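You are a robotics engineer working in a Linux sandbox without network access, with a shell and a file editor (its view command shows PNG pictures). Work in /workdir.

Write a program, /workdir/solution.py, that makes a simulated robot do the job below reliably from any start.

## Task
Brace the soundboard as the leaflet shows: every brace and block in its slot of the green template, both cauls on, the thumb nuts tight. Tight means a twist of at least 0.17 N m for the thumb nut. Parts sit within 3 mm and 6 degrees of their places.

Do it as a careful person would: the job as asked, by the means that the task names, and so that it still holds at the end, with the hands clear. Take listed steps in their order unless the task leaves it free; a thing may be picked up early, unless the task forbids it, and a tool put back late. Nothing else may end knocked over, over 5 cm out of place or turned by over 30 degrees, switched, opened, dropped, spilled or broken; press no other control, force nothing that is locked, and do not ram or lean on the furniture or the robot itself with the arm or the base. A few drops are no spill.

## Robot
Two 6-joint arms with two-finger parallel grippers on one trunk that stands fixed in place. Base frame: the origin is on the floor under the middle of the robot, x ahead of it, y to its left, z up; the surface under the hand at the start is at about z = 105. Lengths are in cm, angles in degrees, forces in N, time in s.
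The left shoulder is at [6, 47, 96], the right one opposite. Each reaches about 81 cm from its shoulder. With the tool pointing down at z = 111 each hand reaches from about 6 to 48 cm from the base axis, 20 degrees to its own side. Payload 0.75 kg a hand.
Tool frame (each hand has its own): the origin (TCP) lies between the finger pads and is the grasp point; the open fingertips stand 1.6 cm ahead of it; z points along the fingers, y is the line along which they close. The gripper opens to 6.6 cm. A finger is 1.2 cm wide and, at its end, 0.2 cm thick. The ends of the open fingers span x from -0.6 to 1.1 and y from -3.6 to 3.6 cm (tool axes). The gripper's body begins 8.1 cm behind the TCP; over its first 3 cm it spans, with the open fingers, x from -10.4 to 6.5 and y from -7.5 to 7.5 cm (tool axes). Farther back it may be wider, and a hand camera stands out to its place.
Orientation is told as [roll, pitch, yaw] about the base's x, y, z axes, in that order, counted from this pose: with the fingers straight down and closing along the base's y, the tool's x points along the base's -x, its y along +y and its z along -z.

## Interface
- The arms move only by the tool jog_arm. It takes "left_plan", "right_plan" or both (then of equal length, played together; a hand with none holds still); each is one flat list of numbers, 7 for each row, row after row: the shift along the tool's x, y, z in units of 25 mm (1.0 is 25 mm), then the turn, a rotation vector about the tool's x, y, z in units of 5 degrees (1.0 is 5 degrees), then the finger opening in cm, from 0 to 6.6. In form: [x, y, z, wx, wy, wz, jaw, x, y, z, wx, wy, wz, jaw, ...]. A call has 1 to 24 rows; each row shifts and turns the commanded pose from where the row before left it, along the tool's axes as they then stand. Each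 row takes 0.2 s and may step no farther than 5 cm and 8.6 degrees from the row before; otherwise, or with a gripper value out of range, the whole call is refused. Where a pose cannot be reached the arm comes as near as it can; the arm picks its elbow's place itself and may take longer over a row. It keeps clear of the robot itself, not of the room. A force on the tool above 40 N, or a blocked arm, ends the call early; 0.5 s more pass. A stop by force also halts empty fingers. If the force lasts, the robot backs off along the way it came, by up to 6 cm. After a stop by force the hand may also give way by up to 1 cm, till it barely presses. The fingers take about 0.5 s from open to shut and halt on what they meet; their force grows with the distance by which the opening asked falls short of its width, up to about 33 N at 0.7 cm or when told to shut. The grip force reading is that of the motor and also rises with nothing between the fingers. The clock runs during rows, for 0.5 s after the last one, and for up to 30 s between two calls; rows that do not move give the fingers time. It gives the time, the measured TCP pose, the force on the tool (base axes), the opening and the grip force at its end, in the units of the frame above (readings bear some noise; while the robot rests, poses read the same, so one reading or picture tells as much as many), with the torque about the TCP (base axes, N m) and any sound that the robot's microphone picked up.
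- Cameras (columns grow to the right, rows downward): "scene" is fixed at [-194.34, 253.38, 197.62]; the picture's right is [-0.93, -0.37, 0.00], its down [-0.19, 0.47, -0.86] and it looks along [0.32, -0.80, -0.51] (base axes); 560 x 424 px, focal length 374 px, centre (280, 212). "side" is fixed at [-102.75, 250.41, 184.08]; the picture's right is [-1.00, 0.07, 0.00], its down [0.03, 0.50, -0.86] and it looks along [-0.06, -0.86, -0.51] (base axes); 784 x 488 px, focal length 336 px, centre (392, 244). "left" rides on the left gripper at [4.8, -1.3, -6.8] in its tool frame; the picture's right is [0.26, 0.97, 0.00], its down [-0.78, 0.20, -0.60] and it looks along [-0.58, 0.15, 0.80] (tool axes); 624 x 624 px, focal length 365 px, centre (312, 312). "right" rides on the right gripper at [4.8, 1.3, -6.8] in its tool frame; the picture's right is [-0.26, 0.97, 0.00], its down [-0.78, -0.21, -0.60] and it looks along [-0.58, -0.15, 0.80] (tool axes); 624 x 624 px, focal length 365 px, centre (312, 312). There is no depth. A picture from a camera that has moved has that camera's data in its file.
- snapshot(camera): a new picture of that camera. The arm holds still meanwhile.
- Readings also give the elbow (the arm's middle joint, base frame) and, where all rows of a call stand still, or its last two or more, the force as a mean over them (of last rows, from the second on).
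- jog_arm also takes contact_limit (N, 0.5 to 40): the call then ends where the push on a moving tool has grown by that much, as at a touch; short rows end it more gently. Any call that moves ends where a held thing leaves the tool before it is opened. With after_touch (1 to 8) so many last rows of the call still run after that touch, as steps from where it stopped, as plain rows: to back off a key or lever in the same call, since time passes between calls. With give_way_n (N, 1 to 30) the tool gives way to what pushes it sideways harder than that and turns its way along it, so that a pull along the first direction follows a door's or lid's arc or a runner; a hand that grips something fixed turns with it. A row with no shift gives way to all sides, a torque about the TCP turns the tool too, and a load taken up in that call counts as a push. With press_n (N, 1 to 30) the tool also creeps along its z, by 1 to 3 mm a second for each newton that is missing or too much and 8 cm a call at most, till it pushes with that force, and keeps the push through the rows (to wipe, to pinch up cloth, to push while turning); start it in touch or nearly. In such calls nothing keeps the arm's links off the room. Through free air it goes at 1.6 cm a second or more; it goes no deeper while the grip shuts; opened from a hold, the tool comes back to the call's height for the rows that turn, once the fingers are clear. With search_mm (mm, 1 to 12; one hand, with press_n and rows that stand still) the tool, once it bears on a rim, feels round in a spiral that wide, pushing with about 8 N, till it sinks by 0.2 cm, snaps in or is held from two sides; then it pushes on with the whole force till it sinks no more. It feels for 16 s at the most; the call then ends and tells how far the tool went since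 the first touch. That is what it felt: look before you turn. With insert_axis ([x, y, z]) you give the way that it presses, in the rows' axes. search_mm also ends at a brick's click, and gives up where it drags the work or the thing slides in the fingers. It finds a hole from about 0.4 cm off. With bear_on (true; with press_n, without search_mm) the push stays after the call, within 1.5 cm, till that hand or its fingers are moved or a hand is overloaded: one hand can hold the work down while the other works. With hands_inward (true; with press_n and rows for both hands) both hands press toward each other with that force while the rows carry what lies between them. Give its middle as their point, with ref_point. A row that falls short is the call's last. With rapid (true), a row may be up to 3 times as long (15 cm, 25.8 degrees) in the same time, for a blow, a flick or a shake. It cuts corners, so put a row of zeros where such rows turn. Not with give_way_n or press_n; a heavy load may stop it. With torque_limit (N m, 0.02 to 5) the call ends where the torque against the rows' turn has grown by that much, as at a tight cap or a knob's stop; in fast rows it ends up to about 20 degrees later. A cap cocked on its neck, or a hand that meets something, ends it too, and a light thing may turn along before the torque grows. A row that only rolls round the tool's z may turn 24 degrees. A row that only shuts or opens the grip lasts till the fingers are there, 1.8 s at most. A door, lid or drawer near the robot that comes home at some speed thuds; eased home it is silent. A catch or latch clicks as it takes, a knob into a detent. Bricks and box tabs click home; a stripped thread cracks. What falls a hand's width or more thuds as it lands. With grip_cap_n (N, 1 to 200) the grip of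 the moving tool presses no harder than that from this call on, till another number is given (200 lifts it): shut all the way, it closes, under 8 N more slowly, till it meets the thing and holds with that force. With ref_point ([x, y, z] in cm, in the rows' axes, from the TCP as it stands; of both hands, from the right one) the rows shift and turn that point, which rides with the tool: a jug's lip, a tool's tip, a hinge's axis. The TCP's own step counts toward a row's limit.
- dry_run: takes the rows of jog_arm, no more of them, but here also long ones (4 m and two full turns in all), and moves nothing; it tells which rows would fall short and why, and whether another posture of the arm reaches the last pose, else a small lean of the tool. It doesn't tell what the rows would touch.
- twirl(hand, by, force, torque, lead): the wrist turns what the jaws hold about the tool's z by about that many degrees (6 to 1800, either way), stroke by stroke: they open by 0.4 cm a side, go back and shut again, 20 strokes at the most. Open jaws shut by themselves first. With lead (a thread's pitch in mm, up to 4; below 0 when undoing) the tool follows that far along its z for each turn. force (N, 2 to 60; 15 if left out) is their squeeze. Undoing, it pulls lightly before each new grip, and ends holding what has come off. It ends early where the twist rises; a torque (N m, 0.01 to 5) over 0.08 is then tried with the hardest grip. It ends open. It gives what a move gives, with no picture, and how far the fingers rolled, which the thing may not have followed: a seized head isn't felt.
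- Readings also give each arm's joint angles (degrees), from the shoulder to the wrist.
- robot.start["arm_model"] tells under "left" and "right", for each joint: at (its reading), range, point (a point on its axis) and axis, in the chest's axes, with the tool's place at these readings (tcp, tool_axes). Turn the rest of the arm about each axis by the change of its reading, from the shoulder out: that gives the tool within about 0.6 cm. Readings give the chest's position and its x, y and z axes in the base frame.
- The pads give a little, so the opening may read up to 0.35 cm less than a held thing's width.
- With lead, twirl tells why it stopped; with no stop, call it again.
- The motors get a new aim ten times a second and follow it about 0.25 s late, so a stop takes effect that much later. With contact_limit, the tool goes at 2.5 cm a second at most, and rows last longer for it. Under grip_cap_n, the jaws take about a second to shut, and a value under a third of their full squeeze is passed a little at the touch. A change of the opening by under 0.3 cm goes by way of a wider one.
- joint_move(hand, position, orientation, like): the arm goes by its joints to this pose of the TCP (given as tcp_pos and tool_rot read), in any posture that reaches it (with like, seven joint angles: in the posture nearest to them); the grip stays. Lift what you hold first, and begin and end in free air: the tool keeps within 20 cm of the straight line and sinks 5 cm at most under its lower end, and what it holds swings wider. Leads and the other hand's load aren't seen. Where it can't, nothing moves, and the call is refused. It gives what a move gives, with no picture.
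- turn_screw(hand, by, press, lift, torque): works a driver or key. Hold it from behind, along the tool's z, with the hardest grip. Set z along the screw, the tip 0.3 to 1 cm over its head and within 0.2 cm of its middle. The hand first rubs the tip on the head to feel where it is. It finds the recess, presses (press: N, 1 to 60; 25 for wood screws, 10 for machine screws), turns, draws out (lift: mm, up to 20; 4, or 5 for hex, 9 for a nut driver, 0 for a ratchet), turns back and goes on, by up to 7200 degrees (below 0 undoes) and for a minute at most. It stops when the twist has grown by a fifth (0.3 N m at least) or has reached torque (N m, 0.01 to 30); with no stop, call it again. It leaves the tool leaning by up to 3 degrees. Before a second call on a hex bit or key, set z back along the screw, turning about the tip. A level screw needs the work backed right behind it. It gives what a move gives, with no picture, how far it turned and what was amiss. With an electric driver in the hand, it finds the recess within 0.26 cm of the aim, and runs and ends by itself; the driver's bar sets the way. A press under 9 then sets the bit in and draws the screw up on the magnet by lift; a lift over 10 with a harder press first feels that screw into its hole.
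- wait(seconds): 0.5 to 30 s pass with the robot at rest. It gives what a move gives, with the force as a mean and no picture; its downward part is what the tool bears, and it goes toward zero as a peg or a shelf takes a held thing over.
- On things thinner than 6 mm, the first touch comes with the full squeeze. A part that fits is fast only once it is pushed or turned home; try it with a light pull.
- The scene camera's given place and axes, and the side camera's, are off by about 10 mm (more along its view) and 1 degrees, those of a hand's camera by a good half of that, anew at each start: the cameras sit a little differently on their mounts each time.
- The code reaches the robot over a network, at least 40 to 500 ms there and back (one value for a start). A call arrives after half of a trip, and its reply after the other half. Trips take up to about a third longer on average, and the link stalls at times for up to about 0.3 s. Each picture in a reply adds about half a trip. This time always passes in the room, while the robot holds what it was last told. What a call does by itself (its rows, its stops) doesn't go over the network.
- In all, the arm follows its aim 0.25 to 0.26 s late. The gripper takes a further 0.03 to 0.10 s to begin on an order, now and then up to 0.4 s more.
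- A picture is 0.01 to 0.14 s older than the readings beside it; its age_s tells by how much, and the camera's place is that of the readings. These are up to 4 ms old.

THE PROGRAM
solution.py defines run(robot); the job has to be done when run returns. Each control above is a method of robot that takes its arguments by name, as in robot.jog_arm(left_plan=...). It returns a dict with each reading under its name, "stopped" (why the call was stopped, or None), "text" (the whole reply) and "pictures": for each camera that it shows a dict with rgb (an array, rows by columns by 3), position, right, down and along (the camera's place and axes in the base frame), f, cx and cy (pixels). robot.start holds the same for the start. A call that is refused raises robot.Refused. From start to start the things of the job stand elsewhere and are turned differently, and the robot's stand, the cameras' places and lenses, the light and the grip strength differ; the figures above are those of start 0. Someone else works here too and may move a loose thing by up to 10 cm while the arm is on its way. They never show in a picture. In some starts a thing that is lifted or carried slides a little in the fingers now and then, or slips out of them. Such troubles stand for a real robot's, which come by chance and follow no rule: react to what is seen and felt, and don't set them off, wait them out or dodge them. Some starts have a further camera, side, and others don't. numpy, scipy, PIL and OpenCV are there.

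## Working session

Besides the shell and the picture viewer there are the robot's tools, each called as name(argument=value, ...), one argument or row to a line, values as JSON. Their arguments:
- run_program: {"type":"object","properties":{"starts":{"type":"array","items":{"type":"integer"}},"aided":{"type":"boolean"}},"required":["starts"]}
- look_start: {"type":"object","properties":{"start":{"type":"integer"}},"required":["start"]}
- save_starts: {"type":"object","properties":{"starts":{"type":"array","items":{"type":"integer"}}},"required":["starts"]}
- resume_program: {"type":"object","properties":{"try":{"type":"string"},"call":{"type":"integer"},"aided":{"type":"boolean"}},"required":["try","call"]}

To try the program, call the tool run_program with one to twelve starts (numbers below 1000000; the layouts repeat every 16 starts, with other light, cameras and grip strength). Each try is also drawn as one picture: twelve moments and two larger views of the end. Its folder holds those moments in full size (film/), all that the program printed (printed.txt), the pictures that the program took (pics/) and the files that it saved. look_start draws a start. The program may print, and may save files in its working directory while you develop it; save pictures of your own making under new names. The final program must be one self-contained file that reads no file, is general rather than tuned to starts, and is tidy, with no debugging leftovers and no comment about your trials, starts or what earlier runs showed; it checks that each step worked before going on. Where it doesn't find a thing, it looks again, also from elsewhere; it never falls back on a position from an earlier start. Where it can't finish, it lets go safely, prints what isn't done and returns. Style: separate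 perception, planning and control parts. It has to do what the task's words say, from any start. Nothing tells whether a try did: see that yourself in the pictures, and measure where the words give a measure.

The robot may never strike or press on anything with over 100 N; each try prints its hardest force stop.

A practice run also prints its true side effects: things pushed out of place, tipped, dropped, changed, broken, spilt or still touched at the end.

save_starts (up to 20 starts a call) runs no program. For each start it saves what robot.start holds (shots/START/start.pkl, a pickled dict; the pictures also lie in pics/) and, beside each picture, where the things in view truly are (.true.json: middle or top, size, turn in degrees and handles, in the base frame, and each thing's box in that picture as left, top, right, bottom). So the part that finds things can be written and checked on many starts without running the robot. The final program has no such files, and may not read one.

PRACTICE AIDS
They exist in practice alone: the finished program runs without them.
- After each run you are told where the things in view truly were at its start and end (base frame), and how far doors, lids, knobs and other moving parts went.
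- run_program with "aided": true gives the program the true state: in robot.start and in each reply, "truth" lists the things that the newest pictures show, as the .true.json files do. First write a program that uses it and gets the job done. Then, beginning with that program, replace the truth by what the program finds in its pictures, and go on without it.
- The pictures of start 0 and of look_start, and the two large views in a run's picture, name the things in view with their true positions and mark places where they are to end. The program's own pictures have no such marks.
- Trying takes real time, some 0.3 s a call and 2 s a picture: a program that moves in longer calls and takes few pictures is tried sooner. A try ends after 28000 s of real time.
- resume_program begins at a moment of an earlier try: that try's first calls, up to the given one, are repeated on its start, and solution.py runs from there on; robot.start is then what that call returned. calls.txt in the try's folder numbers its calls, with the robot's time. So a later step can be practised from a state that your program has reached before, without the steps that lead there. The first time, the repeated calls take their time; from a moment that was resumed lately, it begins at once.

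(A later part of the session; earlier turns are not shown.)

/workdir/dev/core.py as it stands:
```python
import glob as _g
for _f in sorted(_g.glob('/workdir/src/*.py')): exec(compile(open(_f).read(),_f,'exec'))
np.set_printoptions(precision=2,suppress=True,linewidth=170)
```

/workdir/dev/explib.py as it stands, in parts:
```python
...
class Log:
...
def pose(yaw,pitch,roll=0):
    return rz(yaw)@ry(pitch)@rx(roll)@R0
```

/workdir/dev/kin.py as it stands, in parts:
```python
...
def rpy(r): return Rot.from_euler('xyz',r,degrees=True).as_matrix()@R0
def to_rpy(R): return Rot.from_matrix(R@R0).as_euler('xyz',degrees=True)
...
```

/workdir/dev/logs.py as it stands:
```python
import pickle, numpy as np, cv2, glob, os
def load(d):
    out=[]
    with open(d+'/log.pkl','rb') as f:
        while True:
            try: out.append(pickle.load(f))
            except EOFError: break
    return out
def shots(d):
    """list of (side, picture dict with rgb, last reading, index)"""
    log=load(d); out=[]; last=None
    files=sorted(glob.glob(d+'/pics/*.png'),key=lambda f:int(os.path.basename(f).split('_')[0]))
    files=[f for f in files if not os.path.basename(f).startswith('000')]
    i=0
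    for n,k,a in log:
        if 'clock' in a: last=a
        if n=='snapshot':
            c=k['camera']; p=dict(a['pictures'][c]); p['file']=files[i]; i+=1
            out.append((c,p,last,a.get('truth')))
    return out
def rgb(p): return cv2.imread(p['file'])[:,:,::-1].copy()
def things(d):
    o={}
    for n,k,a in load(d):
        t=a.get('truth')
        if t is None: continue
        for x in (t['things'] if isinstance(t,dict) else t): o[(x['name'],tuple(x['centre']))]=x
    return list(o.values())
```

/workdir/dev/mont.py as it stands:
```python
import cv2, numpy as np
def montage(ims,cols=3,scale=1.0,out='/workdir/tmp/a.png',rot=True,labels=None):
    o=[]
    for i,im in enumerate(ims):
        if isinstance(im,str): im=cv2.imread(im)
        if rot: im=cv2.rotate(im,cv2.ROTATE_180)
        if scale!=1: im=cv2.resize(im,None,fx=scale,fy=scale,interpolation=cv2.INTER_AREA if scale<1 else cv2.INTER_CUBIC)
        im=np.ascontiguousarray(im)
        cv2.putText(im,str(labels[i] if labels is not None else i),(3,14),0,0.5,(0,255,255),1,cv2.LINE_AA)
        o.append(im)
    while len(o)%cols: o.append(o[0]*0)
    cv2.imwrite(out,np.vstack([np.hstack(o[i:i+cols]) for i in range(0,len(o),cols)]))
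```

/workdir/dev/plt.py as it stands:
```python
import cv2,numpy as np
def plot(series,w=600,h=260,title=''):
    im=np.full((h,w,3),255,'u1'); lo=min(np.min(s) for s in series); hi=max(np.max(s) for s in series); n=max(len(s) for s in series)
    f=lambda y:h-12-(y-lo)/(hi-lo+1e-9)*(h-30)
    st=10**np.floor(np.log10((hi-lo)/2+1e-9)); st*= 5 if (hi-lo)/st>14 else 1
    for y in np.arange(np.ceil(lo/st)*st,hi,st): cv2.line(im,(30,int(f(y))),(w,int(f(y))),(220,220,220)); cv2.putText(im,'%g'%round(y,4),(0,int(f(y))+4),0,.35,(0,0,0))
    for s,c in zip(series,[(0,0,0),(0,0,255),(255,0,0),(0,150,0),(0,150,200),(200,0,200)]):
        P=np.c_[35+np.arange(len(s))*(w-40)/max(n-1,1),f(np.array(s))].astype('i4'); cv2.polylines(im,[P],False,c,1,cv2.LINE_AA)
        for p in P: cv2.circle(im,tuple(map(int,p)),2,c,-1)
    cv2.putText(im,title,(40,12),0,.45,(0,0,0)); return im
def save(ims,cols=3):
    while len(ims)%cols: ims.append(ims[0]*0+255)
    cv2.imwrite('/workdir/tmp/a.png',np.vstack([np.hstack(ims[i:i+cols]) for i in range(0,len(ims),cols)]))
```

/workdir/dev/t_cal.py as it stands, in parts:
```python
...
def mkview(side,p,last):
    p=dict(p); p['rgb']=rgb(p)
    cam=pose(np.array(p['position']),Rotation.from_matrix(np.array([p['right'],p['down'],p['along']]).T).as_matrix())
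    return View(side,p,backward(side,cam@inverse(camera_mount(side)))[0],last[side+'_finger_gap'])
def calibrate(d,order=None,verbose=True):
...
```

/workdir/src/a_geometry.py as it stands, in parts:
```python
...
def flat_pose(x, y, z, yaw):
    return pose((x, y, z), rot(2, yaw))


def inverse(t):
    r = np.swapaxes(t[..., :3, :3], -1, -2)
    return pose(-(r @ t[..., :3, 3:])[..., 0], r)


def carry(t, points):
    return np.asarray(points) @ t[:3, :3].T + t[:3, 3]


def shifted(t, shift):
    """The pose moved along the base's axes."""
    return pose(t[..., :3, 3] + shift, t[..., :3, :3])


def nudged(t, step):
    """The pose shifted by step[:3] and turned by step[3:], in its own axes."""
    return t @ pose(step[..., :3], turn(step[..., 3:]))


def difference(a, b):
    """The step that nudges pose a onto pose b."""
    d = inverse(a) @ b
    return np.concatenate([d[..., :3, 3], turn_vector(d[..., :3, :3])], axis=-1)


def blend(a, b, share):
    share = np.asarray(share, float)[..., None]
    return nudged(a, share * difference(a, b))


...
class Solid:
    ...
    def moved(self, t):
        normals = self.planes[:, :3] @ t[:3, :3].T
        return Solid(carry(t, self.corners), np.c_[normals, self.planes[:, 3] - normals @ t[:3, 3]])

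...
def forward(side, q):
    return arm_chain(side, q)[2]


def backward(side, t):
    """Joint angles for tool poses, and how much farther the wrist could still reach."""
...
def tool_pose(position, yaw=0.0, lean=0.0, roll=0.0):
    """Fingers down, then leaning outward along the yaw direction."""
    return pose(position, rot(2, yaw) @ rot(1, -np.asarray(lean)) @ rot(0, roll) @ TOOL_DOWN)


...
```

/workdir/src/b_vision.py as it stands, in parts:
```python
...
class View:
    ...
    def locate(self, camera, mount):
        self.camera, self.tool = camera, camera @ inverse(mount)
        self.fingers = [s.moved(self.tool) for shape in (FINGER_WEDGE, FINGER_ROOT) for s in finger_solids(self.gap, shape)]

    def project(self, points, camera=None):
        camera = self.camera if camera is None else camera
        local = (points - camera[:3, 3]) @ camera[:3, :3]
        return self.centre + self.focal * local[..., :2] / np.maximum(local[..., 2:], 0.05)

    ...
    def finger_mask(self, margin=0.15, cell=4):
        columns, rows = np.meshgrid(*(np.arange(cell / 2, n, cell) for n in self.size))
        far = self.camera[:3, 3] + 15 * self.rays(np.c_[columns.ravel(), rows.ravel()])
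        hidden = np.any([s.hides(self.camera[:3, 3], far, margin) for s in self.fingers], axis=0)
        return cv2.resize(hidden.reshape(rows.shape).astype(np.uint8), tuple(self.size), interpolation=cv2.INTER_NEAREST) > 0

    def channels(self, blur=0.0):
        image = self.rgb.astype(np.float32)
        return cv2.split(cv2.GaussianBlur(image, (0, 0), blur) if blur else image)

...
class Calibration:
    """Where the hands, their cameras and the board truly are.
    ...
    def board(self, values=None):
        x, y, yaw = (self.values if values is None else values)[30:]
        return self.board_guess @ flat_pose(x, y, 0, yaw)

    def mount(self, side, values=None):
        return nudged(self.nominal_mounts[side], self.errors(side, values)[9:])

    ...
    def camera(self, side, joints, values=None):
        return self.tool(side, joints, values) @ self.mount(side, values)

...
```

View /workdir/tmp/a.png

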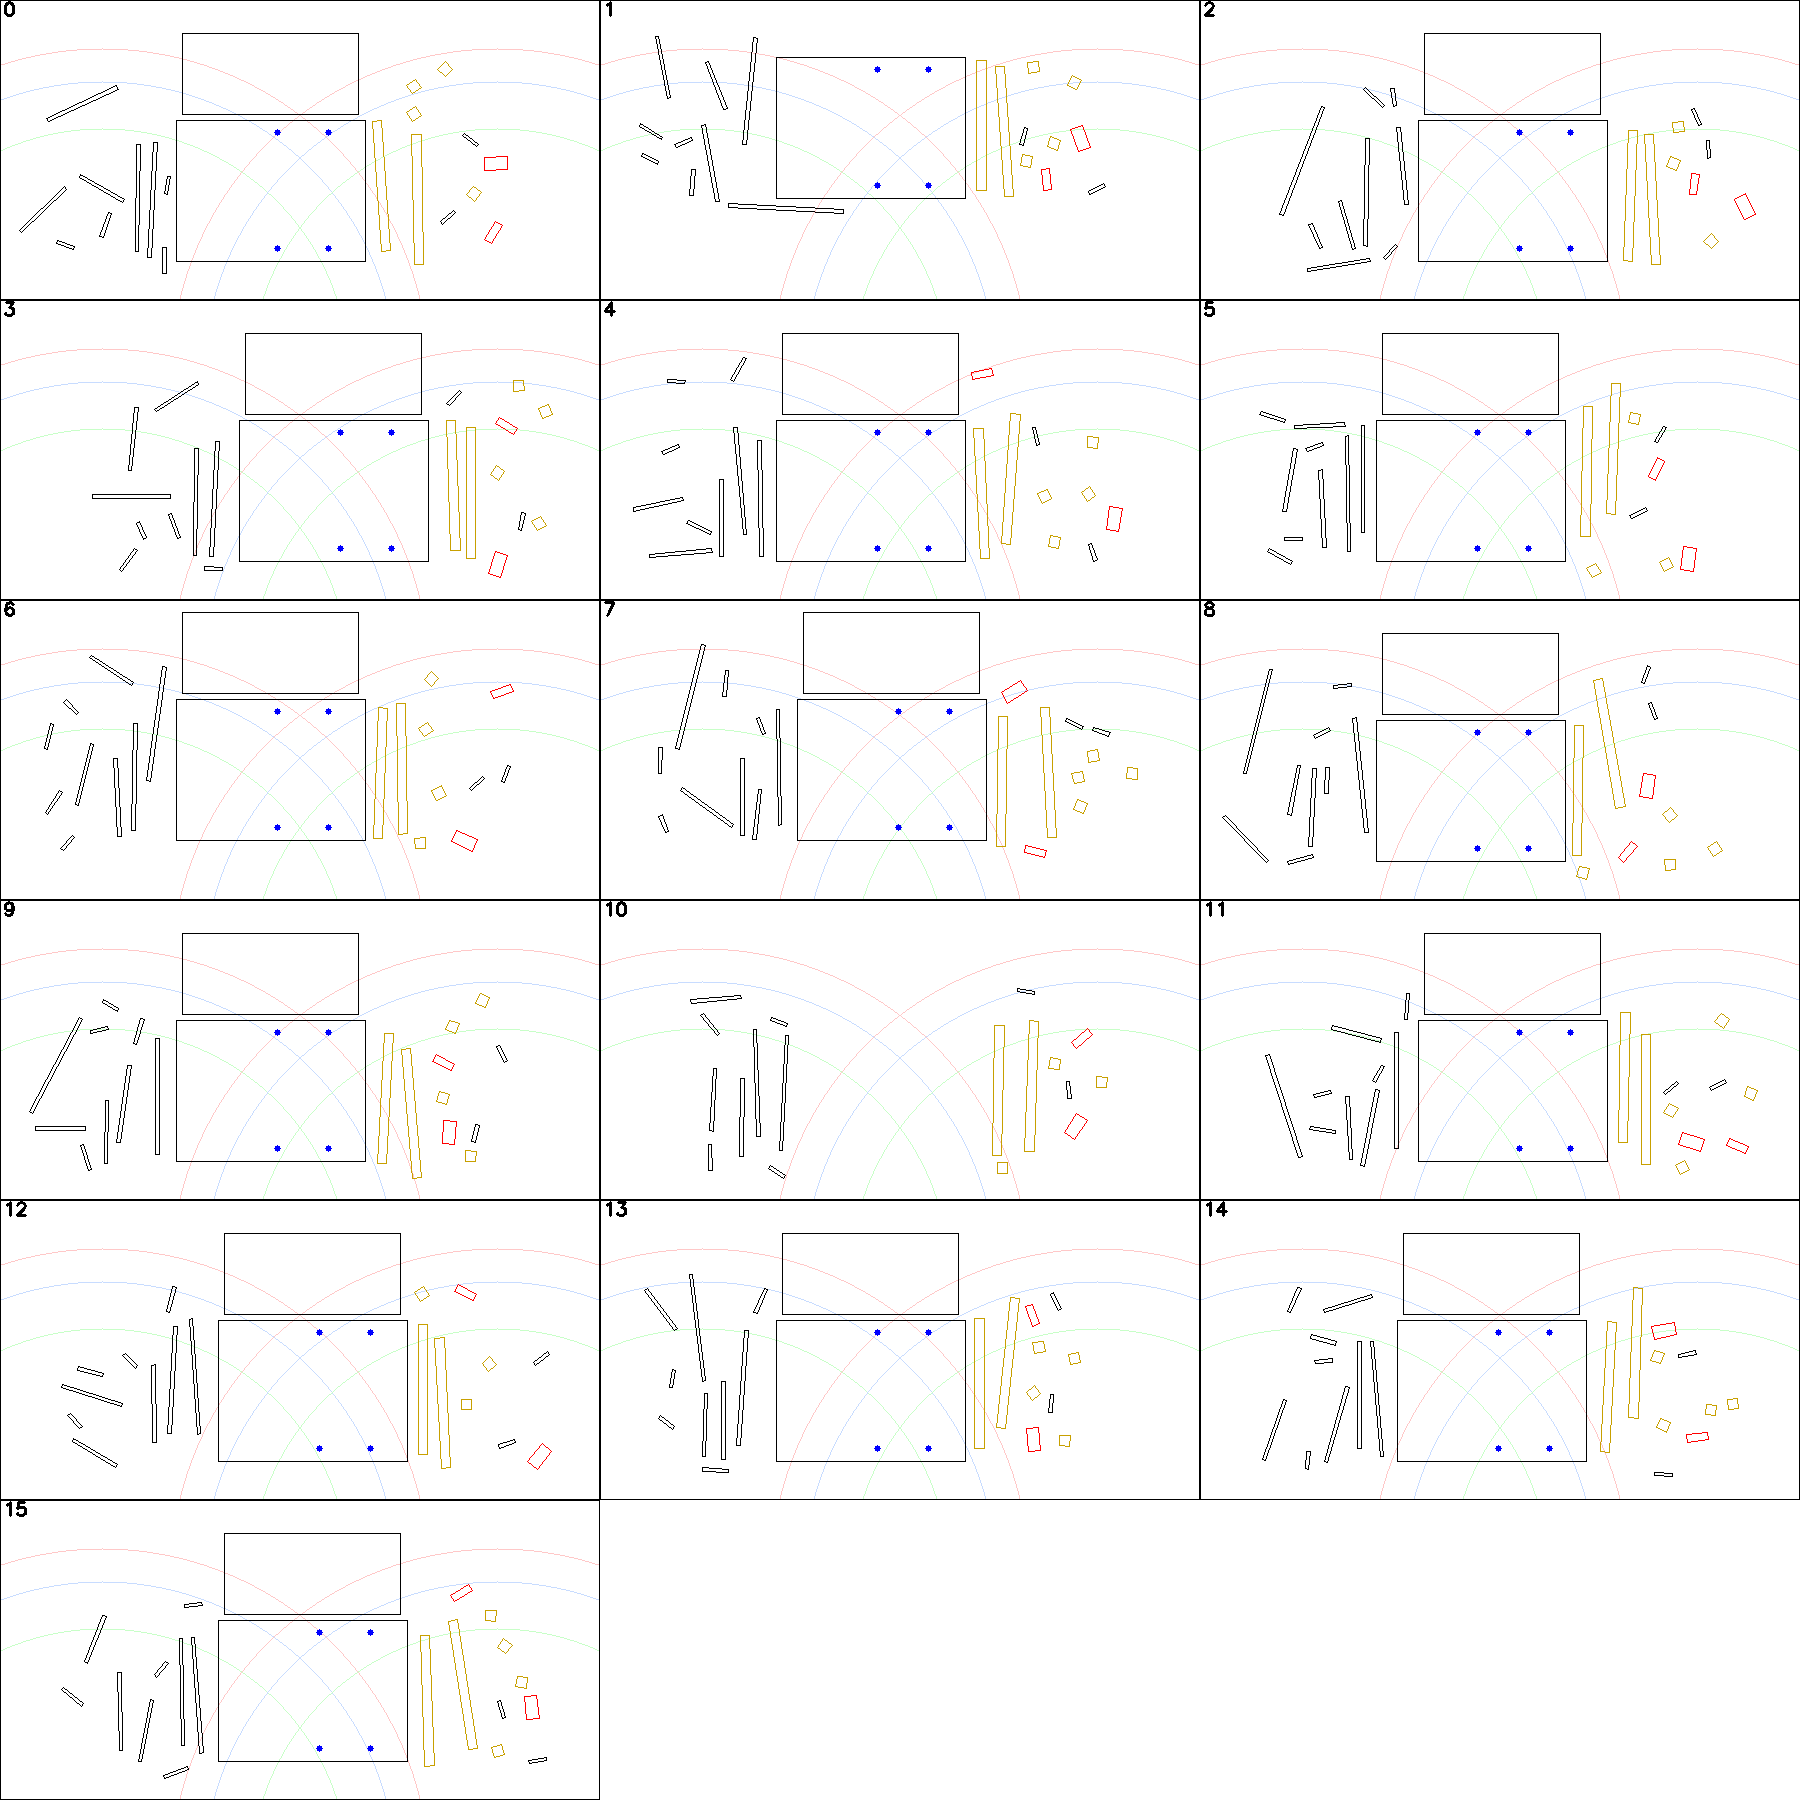

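```bash
cd /workdir
cat > solution.py <<'E'
import sys; sys.path.insert(0,'/workdir/dev')
from explib import Log
import kin, time, pickle
exec(open('/workdir/dev/core.py').read())
def run(robot):
    r=Log(robot); side='left'; t0=time.time()
    def read():
        return pose(np.array(r.last[side+'_tcp_pos']),kin.rpy(r.last[side+'_tool_rot']))
    st={}
    def jm(T):
        r.joint_move(hand=side,position=[float(x) for x in T[:3,3]],orientation=[float(x) for x in kin.to_rpy(T[:3,:3])]); st['c']=T
    def send(Ts,**k):
        rows=[]
        for T in Ts:
            d=difference(st['c'],T); rows+=list(d[:3]/2.5)+list(d[3:]/5)+[3.0]; st['c']=T
        r.jog_arm(**{side+'_plan':[float(x) for x in rows]},**k)
        rec.append((st['tag'],st['c'],read(),r.last['clock'],r.last[side+'_force'],time.time()-t0))
    rec=[]
    T0=tool_pose((45,18,95),-35,15)
    jm(T0)
    st['tag']='zero'
    for i in range(8): send([st['c']])
    for ax in (1,0,2):
        st['tag']='ax%d'%ax
        for s,n in((1,14),(-1,28),(1,14)):
            for i in range(n):
                d=np.zeros(6); d[ax]=s*0.05; send([nudged(st['c'],d)])
    rng=np.random.default_rng(1)
    for mode in ('plain','half','dither','smalldither'):
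        for k in range(4):
            st['tag']='move'
            G=tool_pose(np.array((45,18,93))+rng.uniform(-5,5,3),-35+rng.uniform(-20,20),rng.uniform(0,35))
            c=st['c']; send(list(blend(c,shifted(G,[0,0,3]),np.arange(1,9)/8))+[shifted(G,[0,0,2]),shifted(G,[0,0,1]),G])
            qg=backward(side,G)[0]
            st['tag']=(mode,k,qg)
            for i in range(8):
                qc=backward(side,st['c'])[0]+(qg-backward(side,read())[0])*(0.5 if mode=='half' else 1)
                if 'dither' in mode:
                    a=np.array([.5,1.5,.8,.6,.6,.6])*(1 if mode=='dither' else .4)
                    send([forward(side,qc+a*w) for w in (1,-.85,.7,-.55,.4,-.25,.1,0)])
                else: send([forward(side,qc)])
    pickle.dump(rec,open('rec.pkl','wb'))
    print(time.time()-t0)
E
```

```text
(no output)
```

run_program(
  starts=[0],
)

```text
start 0: the program ran to its end; ended at 365 s after 321 calls; force stops 0; side effects: none; picture: runs/008_start0/film.png
truly, at the start (base frame, cm): lower cross brace middle [47.8, 35.2, 80.8], turned -3.0 degrees; upper cross brace middle [48.3, 38.6, 80.8], turned -1.0 degrees; long tone bar middle [45.5, 61.2, 80.6], turned -46.0 degrees; short tone bar middle [50.5, 47.2, 80.6], turned -120.0 degrees; shoulder bar middle [70.7, 51.8, 80.8], turned -65.0 degrees; finger brace middle [33.4, 32.3, 80.6], turned 0.0 degrees; short brace middle [37.1, 55.8, 80.6], turned -110.0 degrees; finger brace middle [41.9, 46.2, 80.6], turned -20.0 degrees; short brace middle [51.3, 31.6, 80.6], turned -9.0 degrees; neck block middle [56.5, -46.7, 83.0], turned -179.0 degrees; tail block middle [40.1, -46.1, 83.2], turned -122.0 degrees; walnut caul middle [51.1, -19.4, 80.7], turned 4.0 degrees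; walnut caul middle [47.9, -28.0, 80.7], turned 1.0 degrees; thumb nut middle [49.3, -41.4, 80.7], turned -39.0 degrees; bracing board middle [50.0, 7.0, 83.3], turned -90.0 degrees
truly, at the end (base frame, cm): lower cross brace middle [47.8, 35.2, 80.8], turned -3.0 degrees; upper cross brace middle [48.3, 38.6, 80.8], turned -1.0 degrees; long tone bar middle [45.5, 61.2, 80.6], turned -46.0 degrees; short tone bar middle [50.5, 47.2, 80.6], turned -120.0 degrees; shoulder bar middle [70.7, 51.8, 80.8], turned -65.0 degrees; finger brace middle [33.4, 32.3, 80.6], turned 0.0 degrees; short brace middle [37.1, 55.8, 80.6], turned -110.0 degrees; finger brace middle [41.9, 46.2, 80.6], turned -20.0 degrees; short brace middle [51.3, 31.6, 80.6], turned -9.0 degrees; neck block middle [56.5, -46.7, 83.0], turned -179.0 degrees; tail block middle [40.1, -46.1, 83.2], turned -122.0 degrees; walnut caul middle [51.1, -19.4, 80.7], turned 4.0 degrees; walnut caul middle [47.9, -28.0, 80.7], turned 1.0 degrees; thumb nut middle [49.3, -41.4, 80.7], turned -39.0 degrees; bracing board middle [50.0, 7.0, 83.3], turned -90.0 degrees; leaflet middle [77.9, 7.0, 93.3], turned -90.0 degrees
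361.73274874687195
```

```bash
cd /workdir/dev; cat > e1.py <<'E'
import pickle,sys
from plt import *
exec(open('core.py').read())
rec=pickle.load(open('../runs/008_start0/rec.pkl','rb'))
ims=[]
c0=rec[0][1]
for tag in('zero','ax1','ax0','ax2'):
    R=[x for x in rec if x[0]==tag]
    C=np.array([difference(c0,x[1]) for x in R]); M=np.array([difference(c0,x[2]) for x in R])
    ax=int(tag[2]) if tag!='zero' else 0
    ims.append(plot([C[:,ax]]+[M[:,i]-(M[0,i]-C[0,i]) for i in range(3)],title=tag+' cmd,x,y,z'))
    Q=np.array([backward('left',x[2])[0]-backward('left',x[1])[0] for x in R])
    ims.append(plot(list(Q.T),title='q-qc'))
    Q=np.array([backward('left',x[2])[0] for x in R])
    ims.append(plot(list((Q-Q[0]).T),title='q'))
save(ims)
last=None
for x in rec:
    if isinstance(x[0],tuple):
        if x[0][:2]!=last: last=x[0][:2]; print(); print(last,end=' ')
        d=difference(forward('left',x[0][2]),x[2]); print('%.2f/%.1f'%(np.linalg.norm(d[:3]),np.linalg.norm(d[3:])),end=' ')
print(); print([(round(x[3],2),round(x[5],2)) for x in rec[:6]])
E
python e1.py; head -8 ../runs/008_start0/calls.txt | cut -c1-200
```

```text
('plain', 0) 0.40/0.5 0.39/0.6 0.33/0.5 0.22/0.1 0.19/0.5 0.08/0.1 0.06/0.1 0.08/0.3 
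('plain', 1) 0.42/0.6 0.26/0.6 0.25/0.1 0.29/0.2 0.26/0.6 0.22/0.5 0.18/0.6 0.11/0.5 
('plain', 2) 0.43/0.5 0.52/0.7 0.51/0.8 0.35/0.4 0.18/0.2 0.26/0.2 0.24/0.4 0.06/0.4 
('plain', 3) 0.56/0.6 0.62/0.7 0.59/1.1 0.06/0.3 0.14/0.3 0.20/0.5 0.22/0.6 0.21/0.4 
('half', 0) 0.37/0.8 0.35/0.4 0.37/0.2 0.41/0.3 0.47/0.6 0.54/0.9 0.45/0.7 0.39/0.7 
('half', 1) 0.38/0.6 0.38/0.6 0.34/0.5 0.36/0.5 0.27/0.3 0.26/0.3 0.29/0.4 0.27/0.3 
('half', 2) 0.53/1.0 0.47/0.8 0.42/0.5 0.42/0.6 0.42/0.4 0.38/0.4 0.38/0.5 0.26/0.3 
('half', 3) 0.67/1.0 0.61/0.8 0.60/0.8 0.58/0.8 0.41/0.5 0.29/0.3 0.25/0.4 0.33/0.1 
('dither', 0) 1.08/1.1 0.10/0.4 0.08/0.4 0.26/0.5 0.19/0.2 0.09/0.3 0.20/0.3 0.14/0.0 
('dither', 1) 1.03/1.2 0.07/0.3 0.09/0.3 0.14/0.5 0.22/0.5 0.17/0.2 0.09/0.1 0.11/0.3 
('dither', 2) 1.03/0.8 0.16/0.4 0.10/0.2 0.13/0.2 0.07/0.1 0.08/0.3 0.11/0.3 0.04/0.3 
('dither', 3) 0.78/1.0 0.12/0.3 0.10/0.2 0.12/0.3 0.09/0.1 0.05/0.2 0.04/0.1 0.11/0.2 
('smalldither', 0) 0.53/0.3 0.58/0.9 0.42/0.6 0.16/0.5 0.05/0.3 0.07/0.1 0.16/0.3 0.12/0.1 
('smalldither', 1) 0.68/0.7 0.62/0.7 0.22/0.3 0.22/0.3 0.17/0.2 0.19/0.4 0.20/0.2 0.13/0.3 
('smalldither', 2) 0.79/1.2 0.58/0.7 0.03/0.2 0.19/0.3 0.33/0.6 0.05/0.2 0.05/0.1 0.05/0.2 
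('smalldither', 3) 0.63/0.7 0.46/0.4 0.20/0.3 0.07/0.3 0.07/0.2 0.11/0.6 0.22/0.6 0.13/0.2 
[(2.4, 2.39), (3.1, 3.14), (3.9, 3.92), (4.7, 4.76), (5.4, 5.49), (6.2, 6.84)]
1 1.4 s joint_move
2 2.4 s jog_arm
3 3.1 s jog_arm
4 3.9 s jog_arm
5 4.7 s jog_arm
6 5.4 s jog_arm
7 6.2 s jog_arm
8 6.9 s jog_arm
```

View /workdir/tmp/a.png

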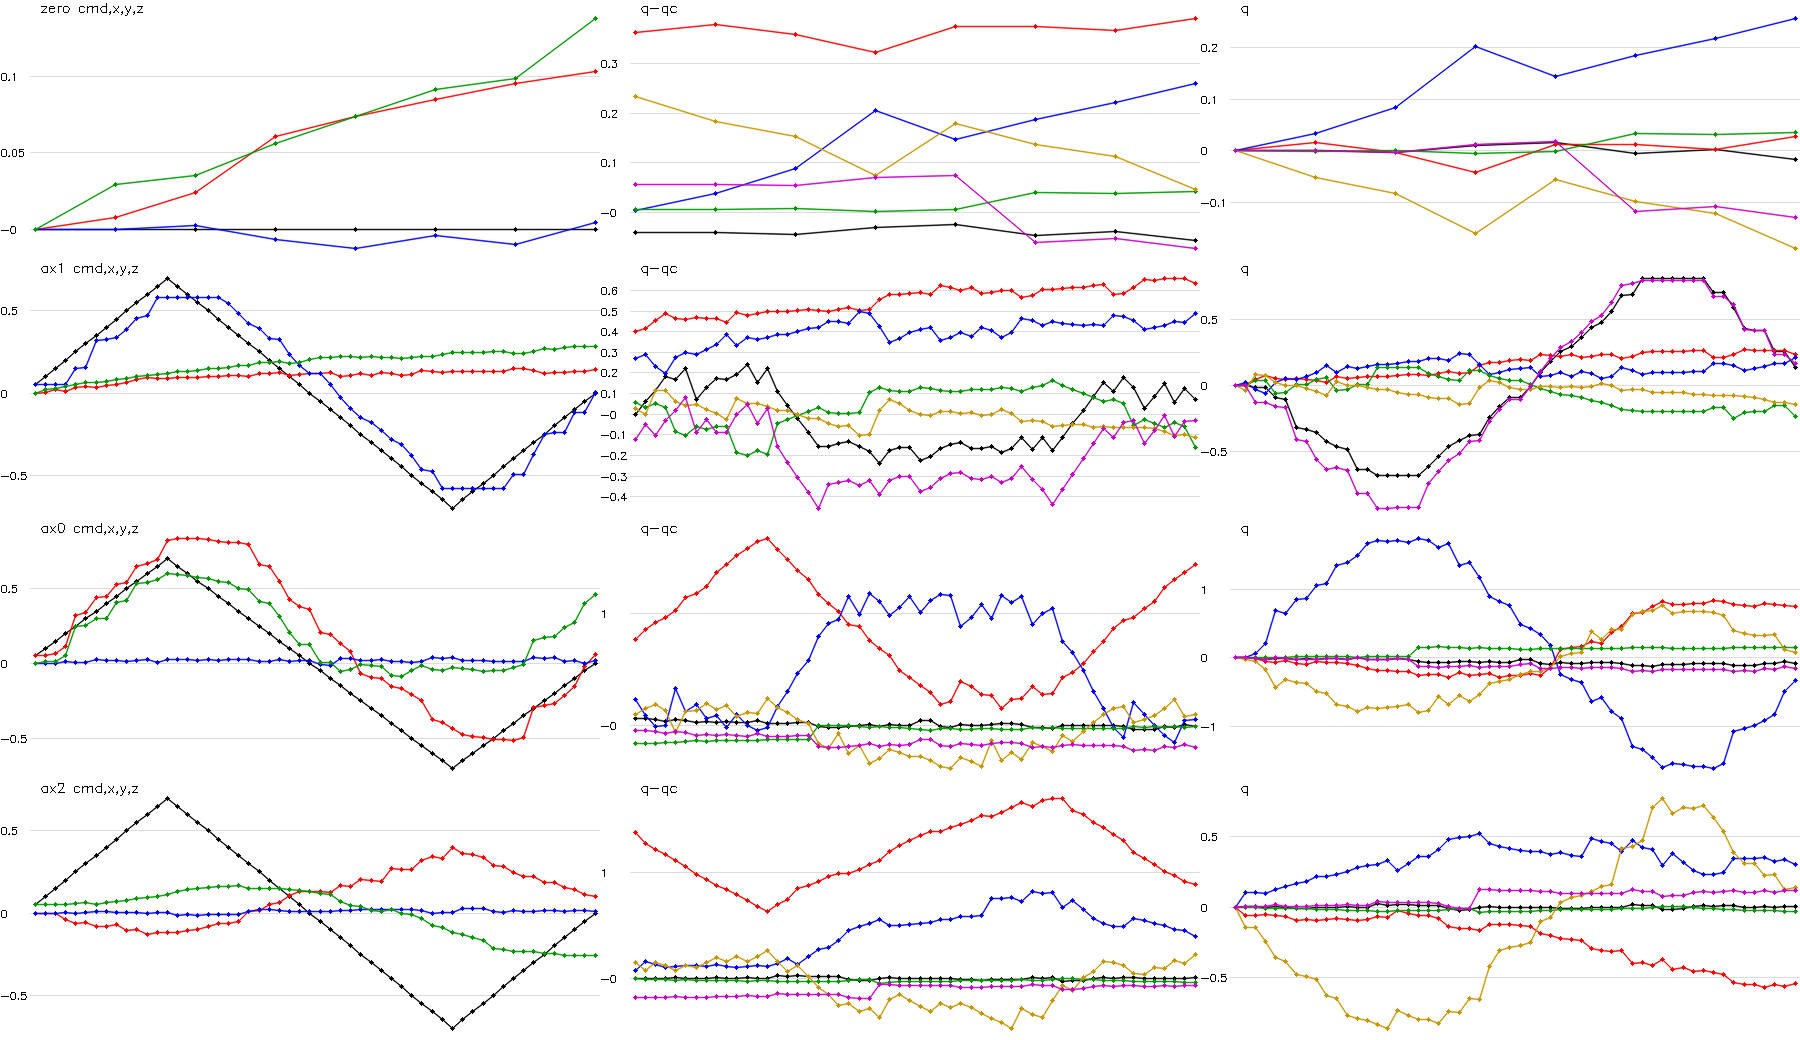

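```bash
cd /workdir
cd dev; python -c "
from logs import *
from mont import *
ims=[];lab=[]
for s in (1,2,5,7,8,10,12,13,14,15):
    S=shots('../runs/%s_start%d'%('004' if s<8 else '007',s))
    ims+=[S[1][1]['file'],S[6][1]['file']]; lab+=[s,s]
montage(ims,cols=5,scale=0.6,labels=lab)
"
```

```text
(no output)
```

View /workdir/tmp/a.png

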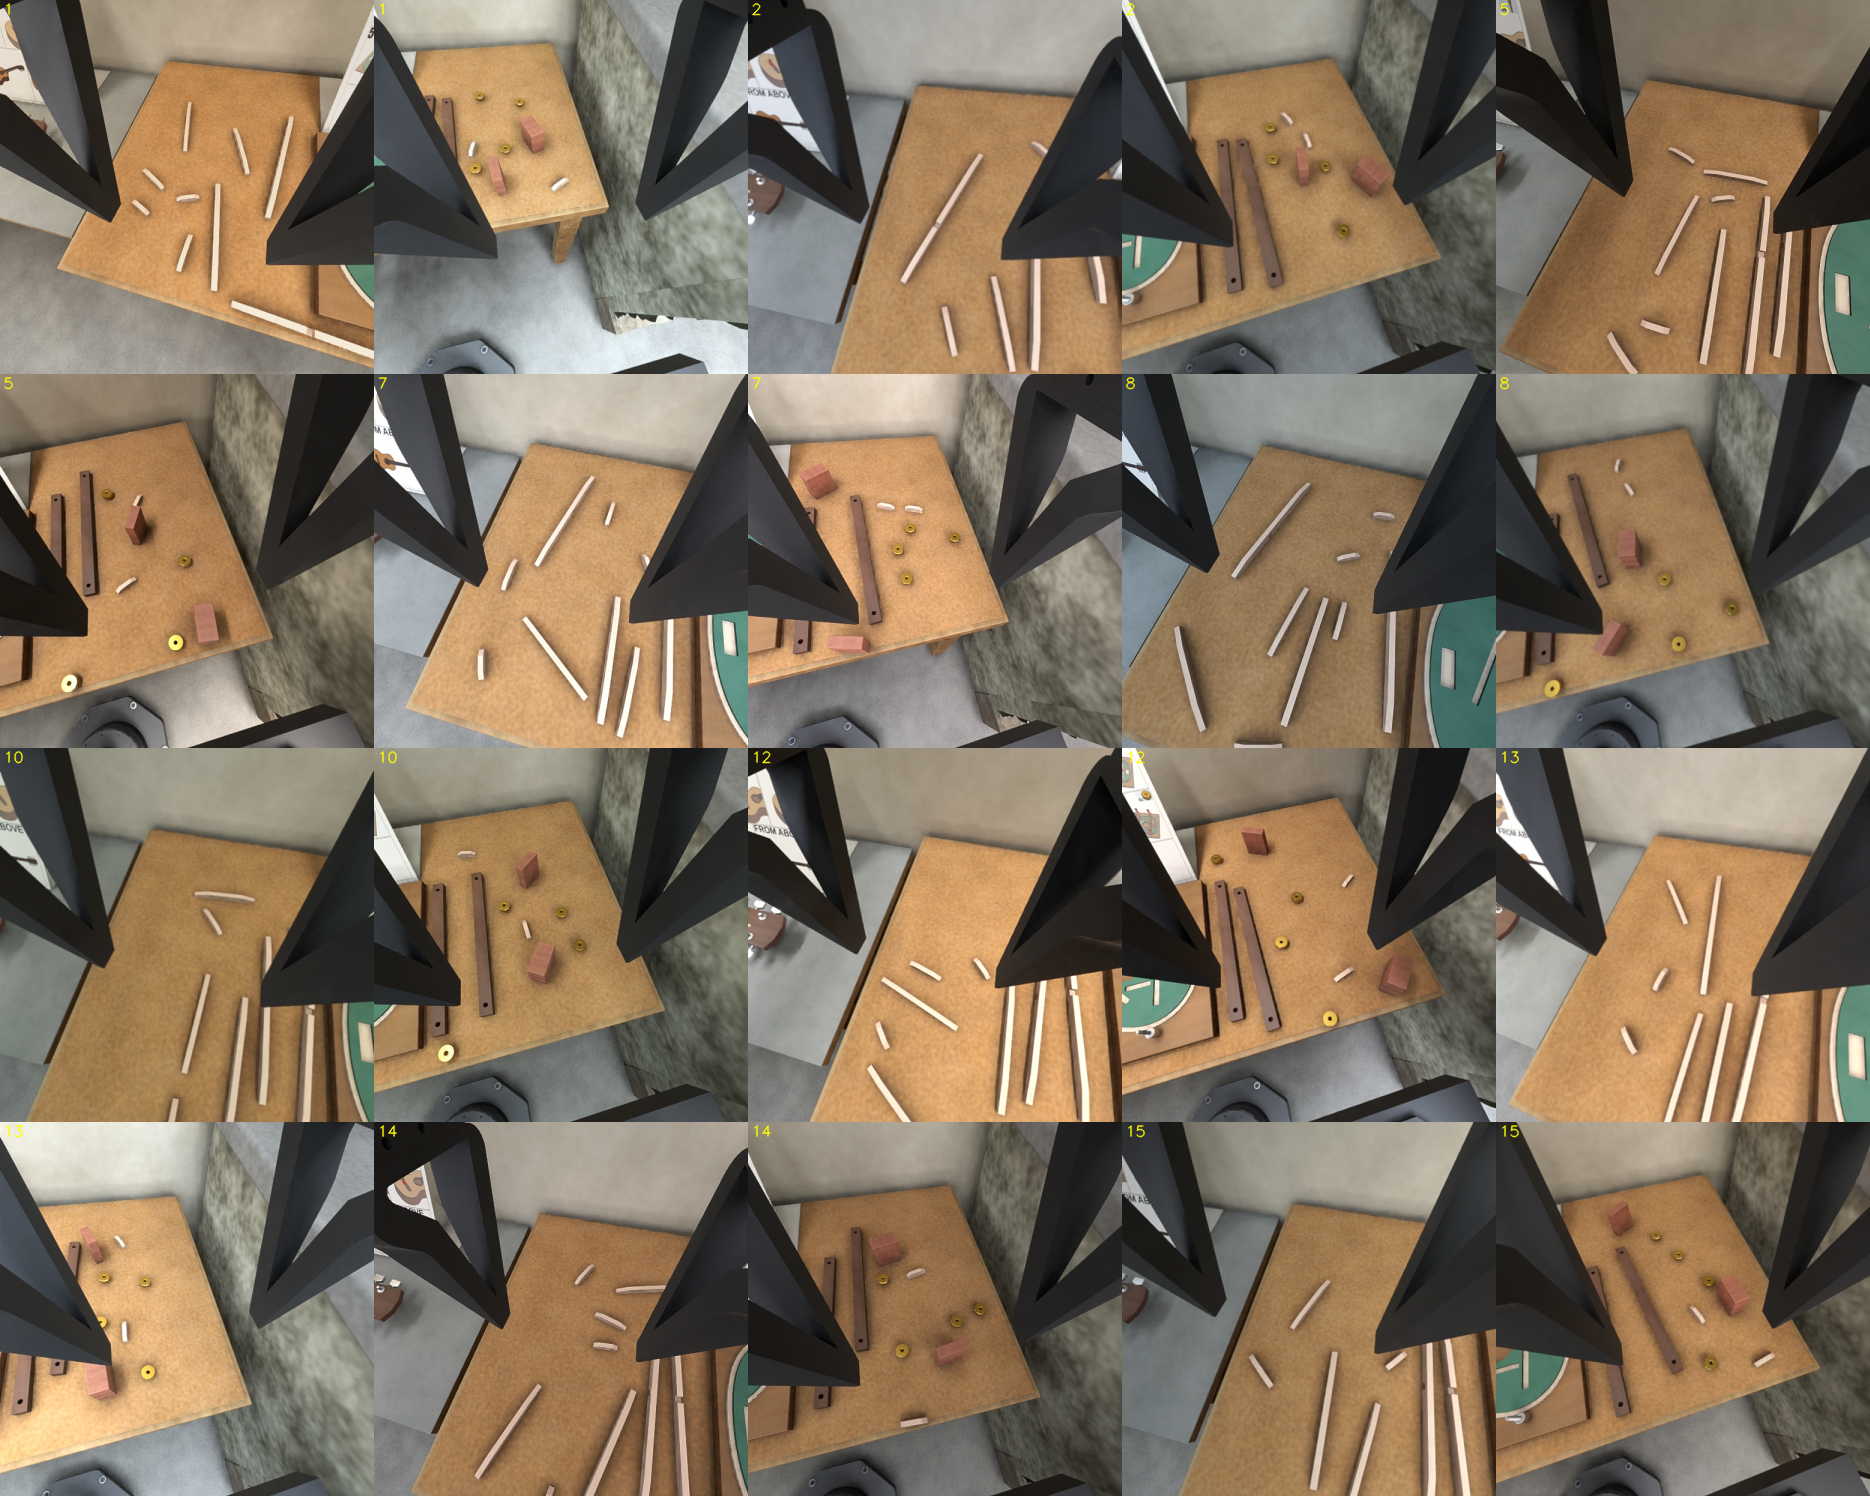

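```bash
cd /workdir/dev; cat > t_col.py <<'E'
exec(open('t_cal.py').read().split("if __name__")[0])
import pickle,os
LAY=pickle.load(open('layouts.pkl','rb'))
def rund(s): return '../runs/%s_start%d'%('004' if s<8 else '007',s)
def survey(s):
    f='../tmp/cal%d.pkl'%s
    if not os.path.exists(f):
        cal,V=calibrate(rund(s),[3,4,2,9,10,8,0,1,6,7]); pickle.dump((cal.values,cal.board_guess,cal.covariance),open(f,'wb'))
    cal=Calibration(); cal.values,cal.board_guess,cal.covariance=pickle.load(open(f,'rb'))
    V=[mkview(side,p,last) for side,p,last,tr in shots(rund(s))]
    for v in V: v.locate(cal.camera(v.side,v.joints),cal.mount(v.side))
    return cal,V
def true_parts(s,cal,T=None):
    T=T or LAY[s]; b=[t for t in LAY[s] if t['name']=='bracing board']; c=b[0]['centre'] if b else [50,2]
    M=cal.board()@inverse(flat_pose(c[0],c[1]+.4,0,0)); out=[]
    for t in T:
        k=[k for k in KINDS if k.name in t['name']]
        if k: out.append((k[0],M@flat_pose(*t['centre'][:2],80,t['yaw']+(90 if k[0].family=='block' else 0))))
    return out
def silhouette(v,solid):
    m=np.zeros(v.rgb.shape[:2],'u1'); cv2.fillConvexPoly(m,cv2.convexHull(np.round((v.project(solid.corners)-.5)*8).astype('i4')),1,shift=3); return m
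if __name__=='__main__':
    pts={f:[] for f in('brace','block','caul','nut','table')}
    for s in range(16):
        cal,V=survey(s); P=true_parts(s,cal)
        for v in [V[i] for i in(0,1,2,6,7,8)]:
            r,g,b=[np.log(c+4) for c in v.channels(0.8)]; F=np.dstack([r-g,b-g,g]); fm=v.finger_mask(.4)
            anym=np.zeros(r.shape,'u1'); M=[]
            for k,T in P:
                if (carry(inverse(v.camera),k.solid.moved(T).corners)[:,2]<1).any(): continue
                m=silhouette(v,k.solid.moved(T)); anym|=m; M.append((k,m))
            ring=(cv2.dilate(anym,np.ones((25,25)))>0)&(cv2.dilate(anym,np.ones((9,9)))==0)&~fm
            t=np.median(F[ring],0); pts['table'].append((F[ring]-t)[::40])
            for k,m in M: pts[k.family].append((F[(cv2.erode(m,np.ones((5,5)))>0)&~fm]-t)[::3])
    ims=[]
    for a,b in((0,1),(2,1),(2,0)):
        im=np.full((600,600,3),255,'u1'); sc=np.array([600,250,200])
        for (f,p),c in zip(pts.items(),[(255,0,0),(0,0,255),(0,0,0),(0,180,0),(0,150,255)]):
            p=np.vstack(p); p=p[np.random.permutation(len(p))[:6000]]
            if a==0: print(f,np.percentile(p,[3,25,50,75,97],axis=0).T)
            im[np.clip(300-p[:,b]*sc[b],0,599).astype(int),np.clip(300+p[:,a]*sc[a],0,599).astype(int)]=c
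        cv2.line(im,(300,0),(300,599),(200,200,200)); cv2.line(im,(0,300),(599,300),(200,200,200)); ims.append(im)
    cv2.imwrite('../tmp/a.png',np.hstack(ims))
E
time python t_col.py
```

```text
s/004_start0 3:3.43/4.58 4:0.26/0.38 2:0.07/0.06 9:1.40/1.99 10:0.06/0.28 8:- 0:- 1:0.06/0.10 6:- 7:- {'left': 4, 'right': 4}
  board [49.33  7.31] 0.03 rms 0.23
s/004_start1 3:2.29/1.66 4:0.13/0.22 2:0.12/0.19 9:0.61/2.36 10:0.17/0.29 8:- 0:0.05/0.15 1:- 6:- 7:- {'left': 4, 'right': 4}
  board [65.48  7.42] -0.1 rms 0.39
s/004_start2 3:1.97/4.79 4:0.61/1.13 2:0.20/0.16 9:0.49/1.24 10:0.07/0.24 8:0.12/0.35 0:- 1:- 6:- 7:- {'left': 4, 'right': 4}
  board [50.   -2.07] 0.49 rms 0.5
s/004_start3 3:3.40/3.75 4:0.10/0.37 2:0.16/0.18 9:2.09/4.19 10:0.21/0.55 8:0.11/0.11 0:- 1:- 6:0.15/0.18 7:0.07/0.13 {'left': 4, 'right': 4}
  board [49.89 -7.73] -0.31 rms 0.41
s/004_start4 3:2.22/3.15 4:0.23/0.68 2:0.23/0.19 9:0.58/1.54 10:0.09/0.04 8:0.09/0.06 0:- 1:0.03/0.14 6:- 7:- {'left': 4, 'right': 4}
  board [49.57  7.92] 0.33 rms 0.35
s/004_start5 3:1.67/1.69 4:0.13/0.21 2:0.10/0.06 9:1.03/3.13 10:0.20/0.37 8:0.09/0.12 0:0.02/0.12 1:0.03/0.04 6:- 7:- {'left': 4, 'right': 4}
  board [49.99  7.8 ] 0.21 rms 0.31
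s/004_start6 3:2.07/2.20 4:0.15/0.21 2:0.25/0.23 9:1.10/2.15 10:0.05/0.08 8:0.06/0.04 0:- 1:0.07/0.19 6:- 7:- {'left': 4, 'right': 4}
  board [55.09  8.04] 0.6 rms 0.55
s/004_start7 3:2.54/2.95 4:0.09/0.23 2:0.12/0.16 9:1.34/2.29 10:0.08/0.27 8:0.10/0.14 0:- 1:0.03/0.11 6:- 7:- {'left': 4, 'right': 4}
  board [55.1   1.84] -0.53 rms 0.35
s/007_start8 3:1.90/2.71 4:0.16/0.40 2:0.25/0.12 9:1.43/3.50 10:0.26/0.32 8:0.20/0.27 0:0.03/0.20 1:0.11/0.09 6:- 7:- {'left': 4, 'right': 4}
  board [49.63  7.35] -0.22 rms 0.51
s/007_start9 3:1.70/1.03 4:0.11/0.20 2:0.16/0.32 9:0.59/1.81 10:0.10/0.16 8:0.14/0.18 0:- 1:0.10/0.16 6:- 7:- {'left': 4, 'right': 4}
  board [49.78  7.6 ] -0.0 rms 0.41
/007_start10 3:2.89/2.89 4:0.22/0.46 2:0.09/0.22 9:1.03/1.94 10:0.19/0.50 8:0.15/0.27 0:- 1:0.05/0.07 6:- 7:- {'left': 4, 'right': 4}
  board [49.98  2.67] 0.34 rms 0.6
/007_start11 3:4.39/6.44 4:0.69/0.91 2:0.05/0.06 9:1.39/5.11 10:0.09/0.29 8:0.07/0.09 0:- 1:- 6:- 7:- {'left': 4, 'right': 4}
  board [49.02 -2.22] 0.33 rms 0.22
/007_start12 3:1.48/0.49 4:0.11/0.12 2:0.20/0.04 9:0.49/3.44 10:0.20/0.41 8:0.21/0.16 0:- 1:- 6:0.06/0.03 7:0.05/0.06 {'left': 4, 'right': 4}
  board [50.24 -2.11] 0.36 rms 0.37
/007_start13 3:4.20/4.82 4:0.25/0.40 2:0.39/0.27 9:1.60/3.74 10:0.21/0.34 8:0.23/0.14 0:- 1:0.10/0.10 6:- 7:- {'left': 4, 'right': 4}
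  board [50.23  7.62] 0.13 rms 0.47
/007_start14 3:0.51/1.12 4:0.04/0.17 2:0.09/0.04 9:0.71/2.18 10:0.06/0.18 8:0.08/0.11 0:- 1:- 6:- 7:- {'left': 4, 'right': 4}
  board [50.16  2.51] 0.04 rms 0.28
/007_start15 3:2.18/1.55 4:0.22/0.33 2:0.18/0.08 9:0.20/3.45 10:0.10/0.25 8:0.14/0.05 0:- 1:- 6:0.04/0.12 7:0.05/0.05 {'left': 4, 'right': 4}
  board [50.2  -2.39] 0.13 rms 0.3
brace [[-0.28 -0.18 -0.17 -0.15 -0.05]
 [ 0.19  0.27  0.28  0.3   0.33]
 [-0.25  0.38  0.51  0.58  0.7 ]]
block [[ 0.07  0.11  0.14  0.18  0.24]
 [ 0.04  0.14  0.18  0.2   0.24]
 [-0.82 -0.44 -0.17 -0.06  0.06]]
caul [[-0.1  -0.05 -0.03 -0.01  0.14]
 [ 0.01  0.21  0.24  0.27  0.31]
 [-1.29 -0.31 -0.22 -0.16 -0.04]]
nut [[-0.27 -0.09 -0.04 -0.01  0.14]
 [-0.88 -0.56 -0.46 -0.3   0.36]
 [-0.78 -0.23 -0.01  0.27  0.65]]
table [[-0.03 -0.01 -0.    0.01  0.03]
 [-0.03 -0.01  0.    0.01  0.04]
 [-0.33 -0.09  0.    0.07  0.18]]
real	2m55.435s
user	3m6.885s
sys	0m2.892s
```

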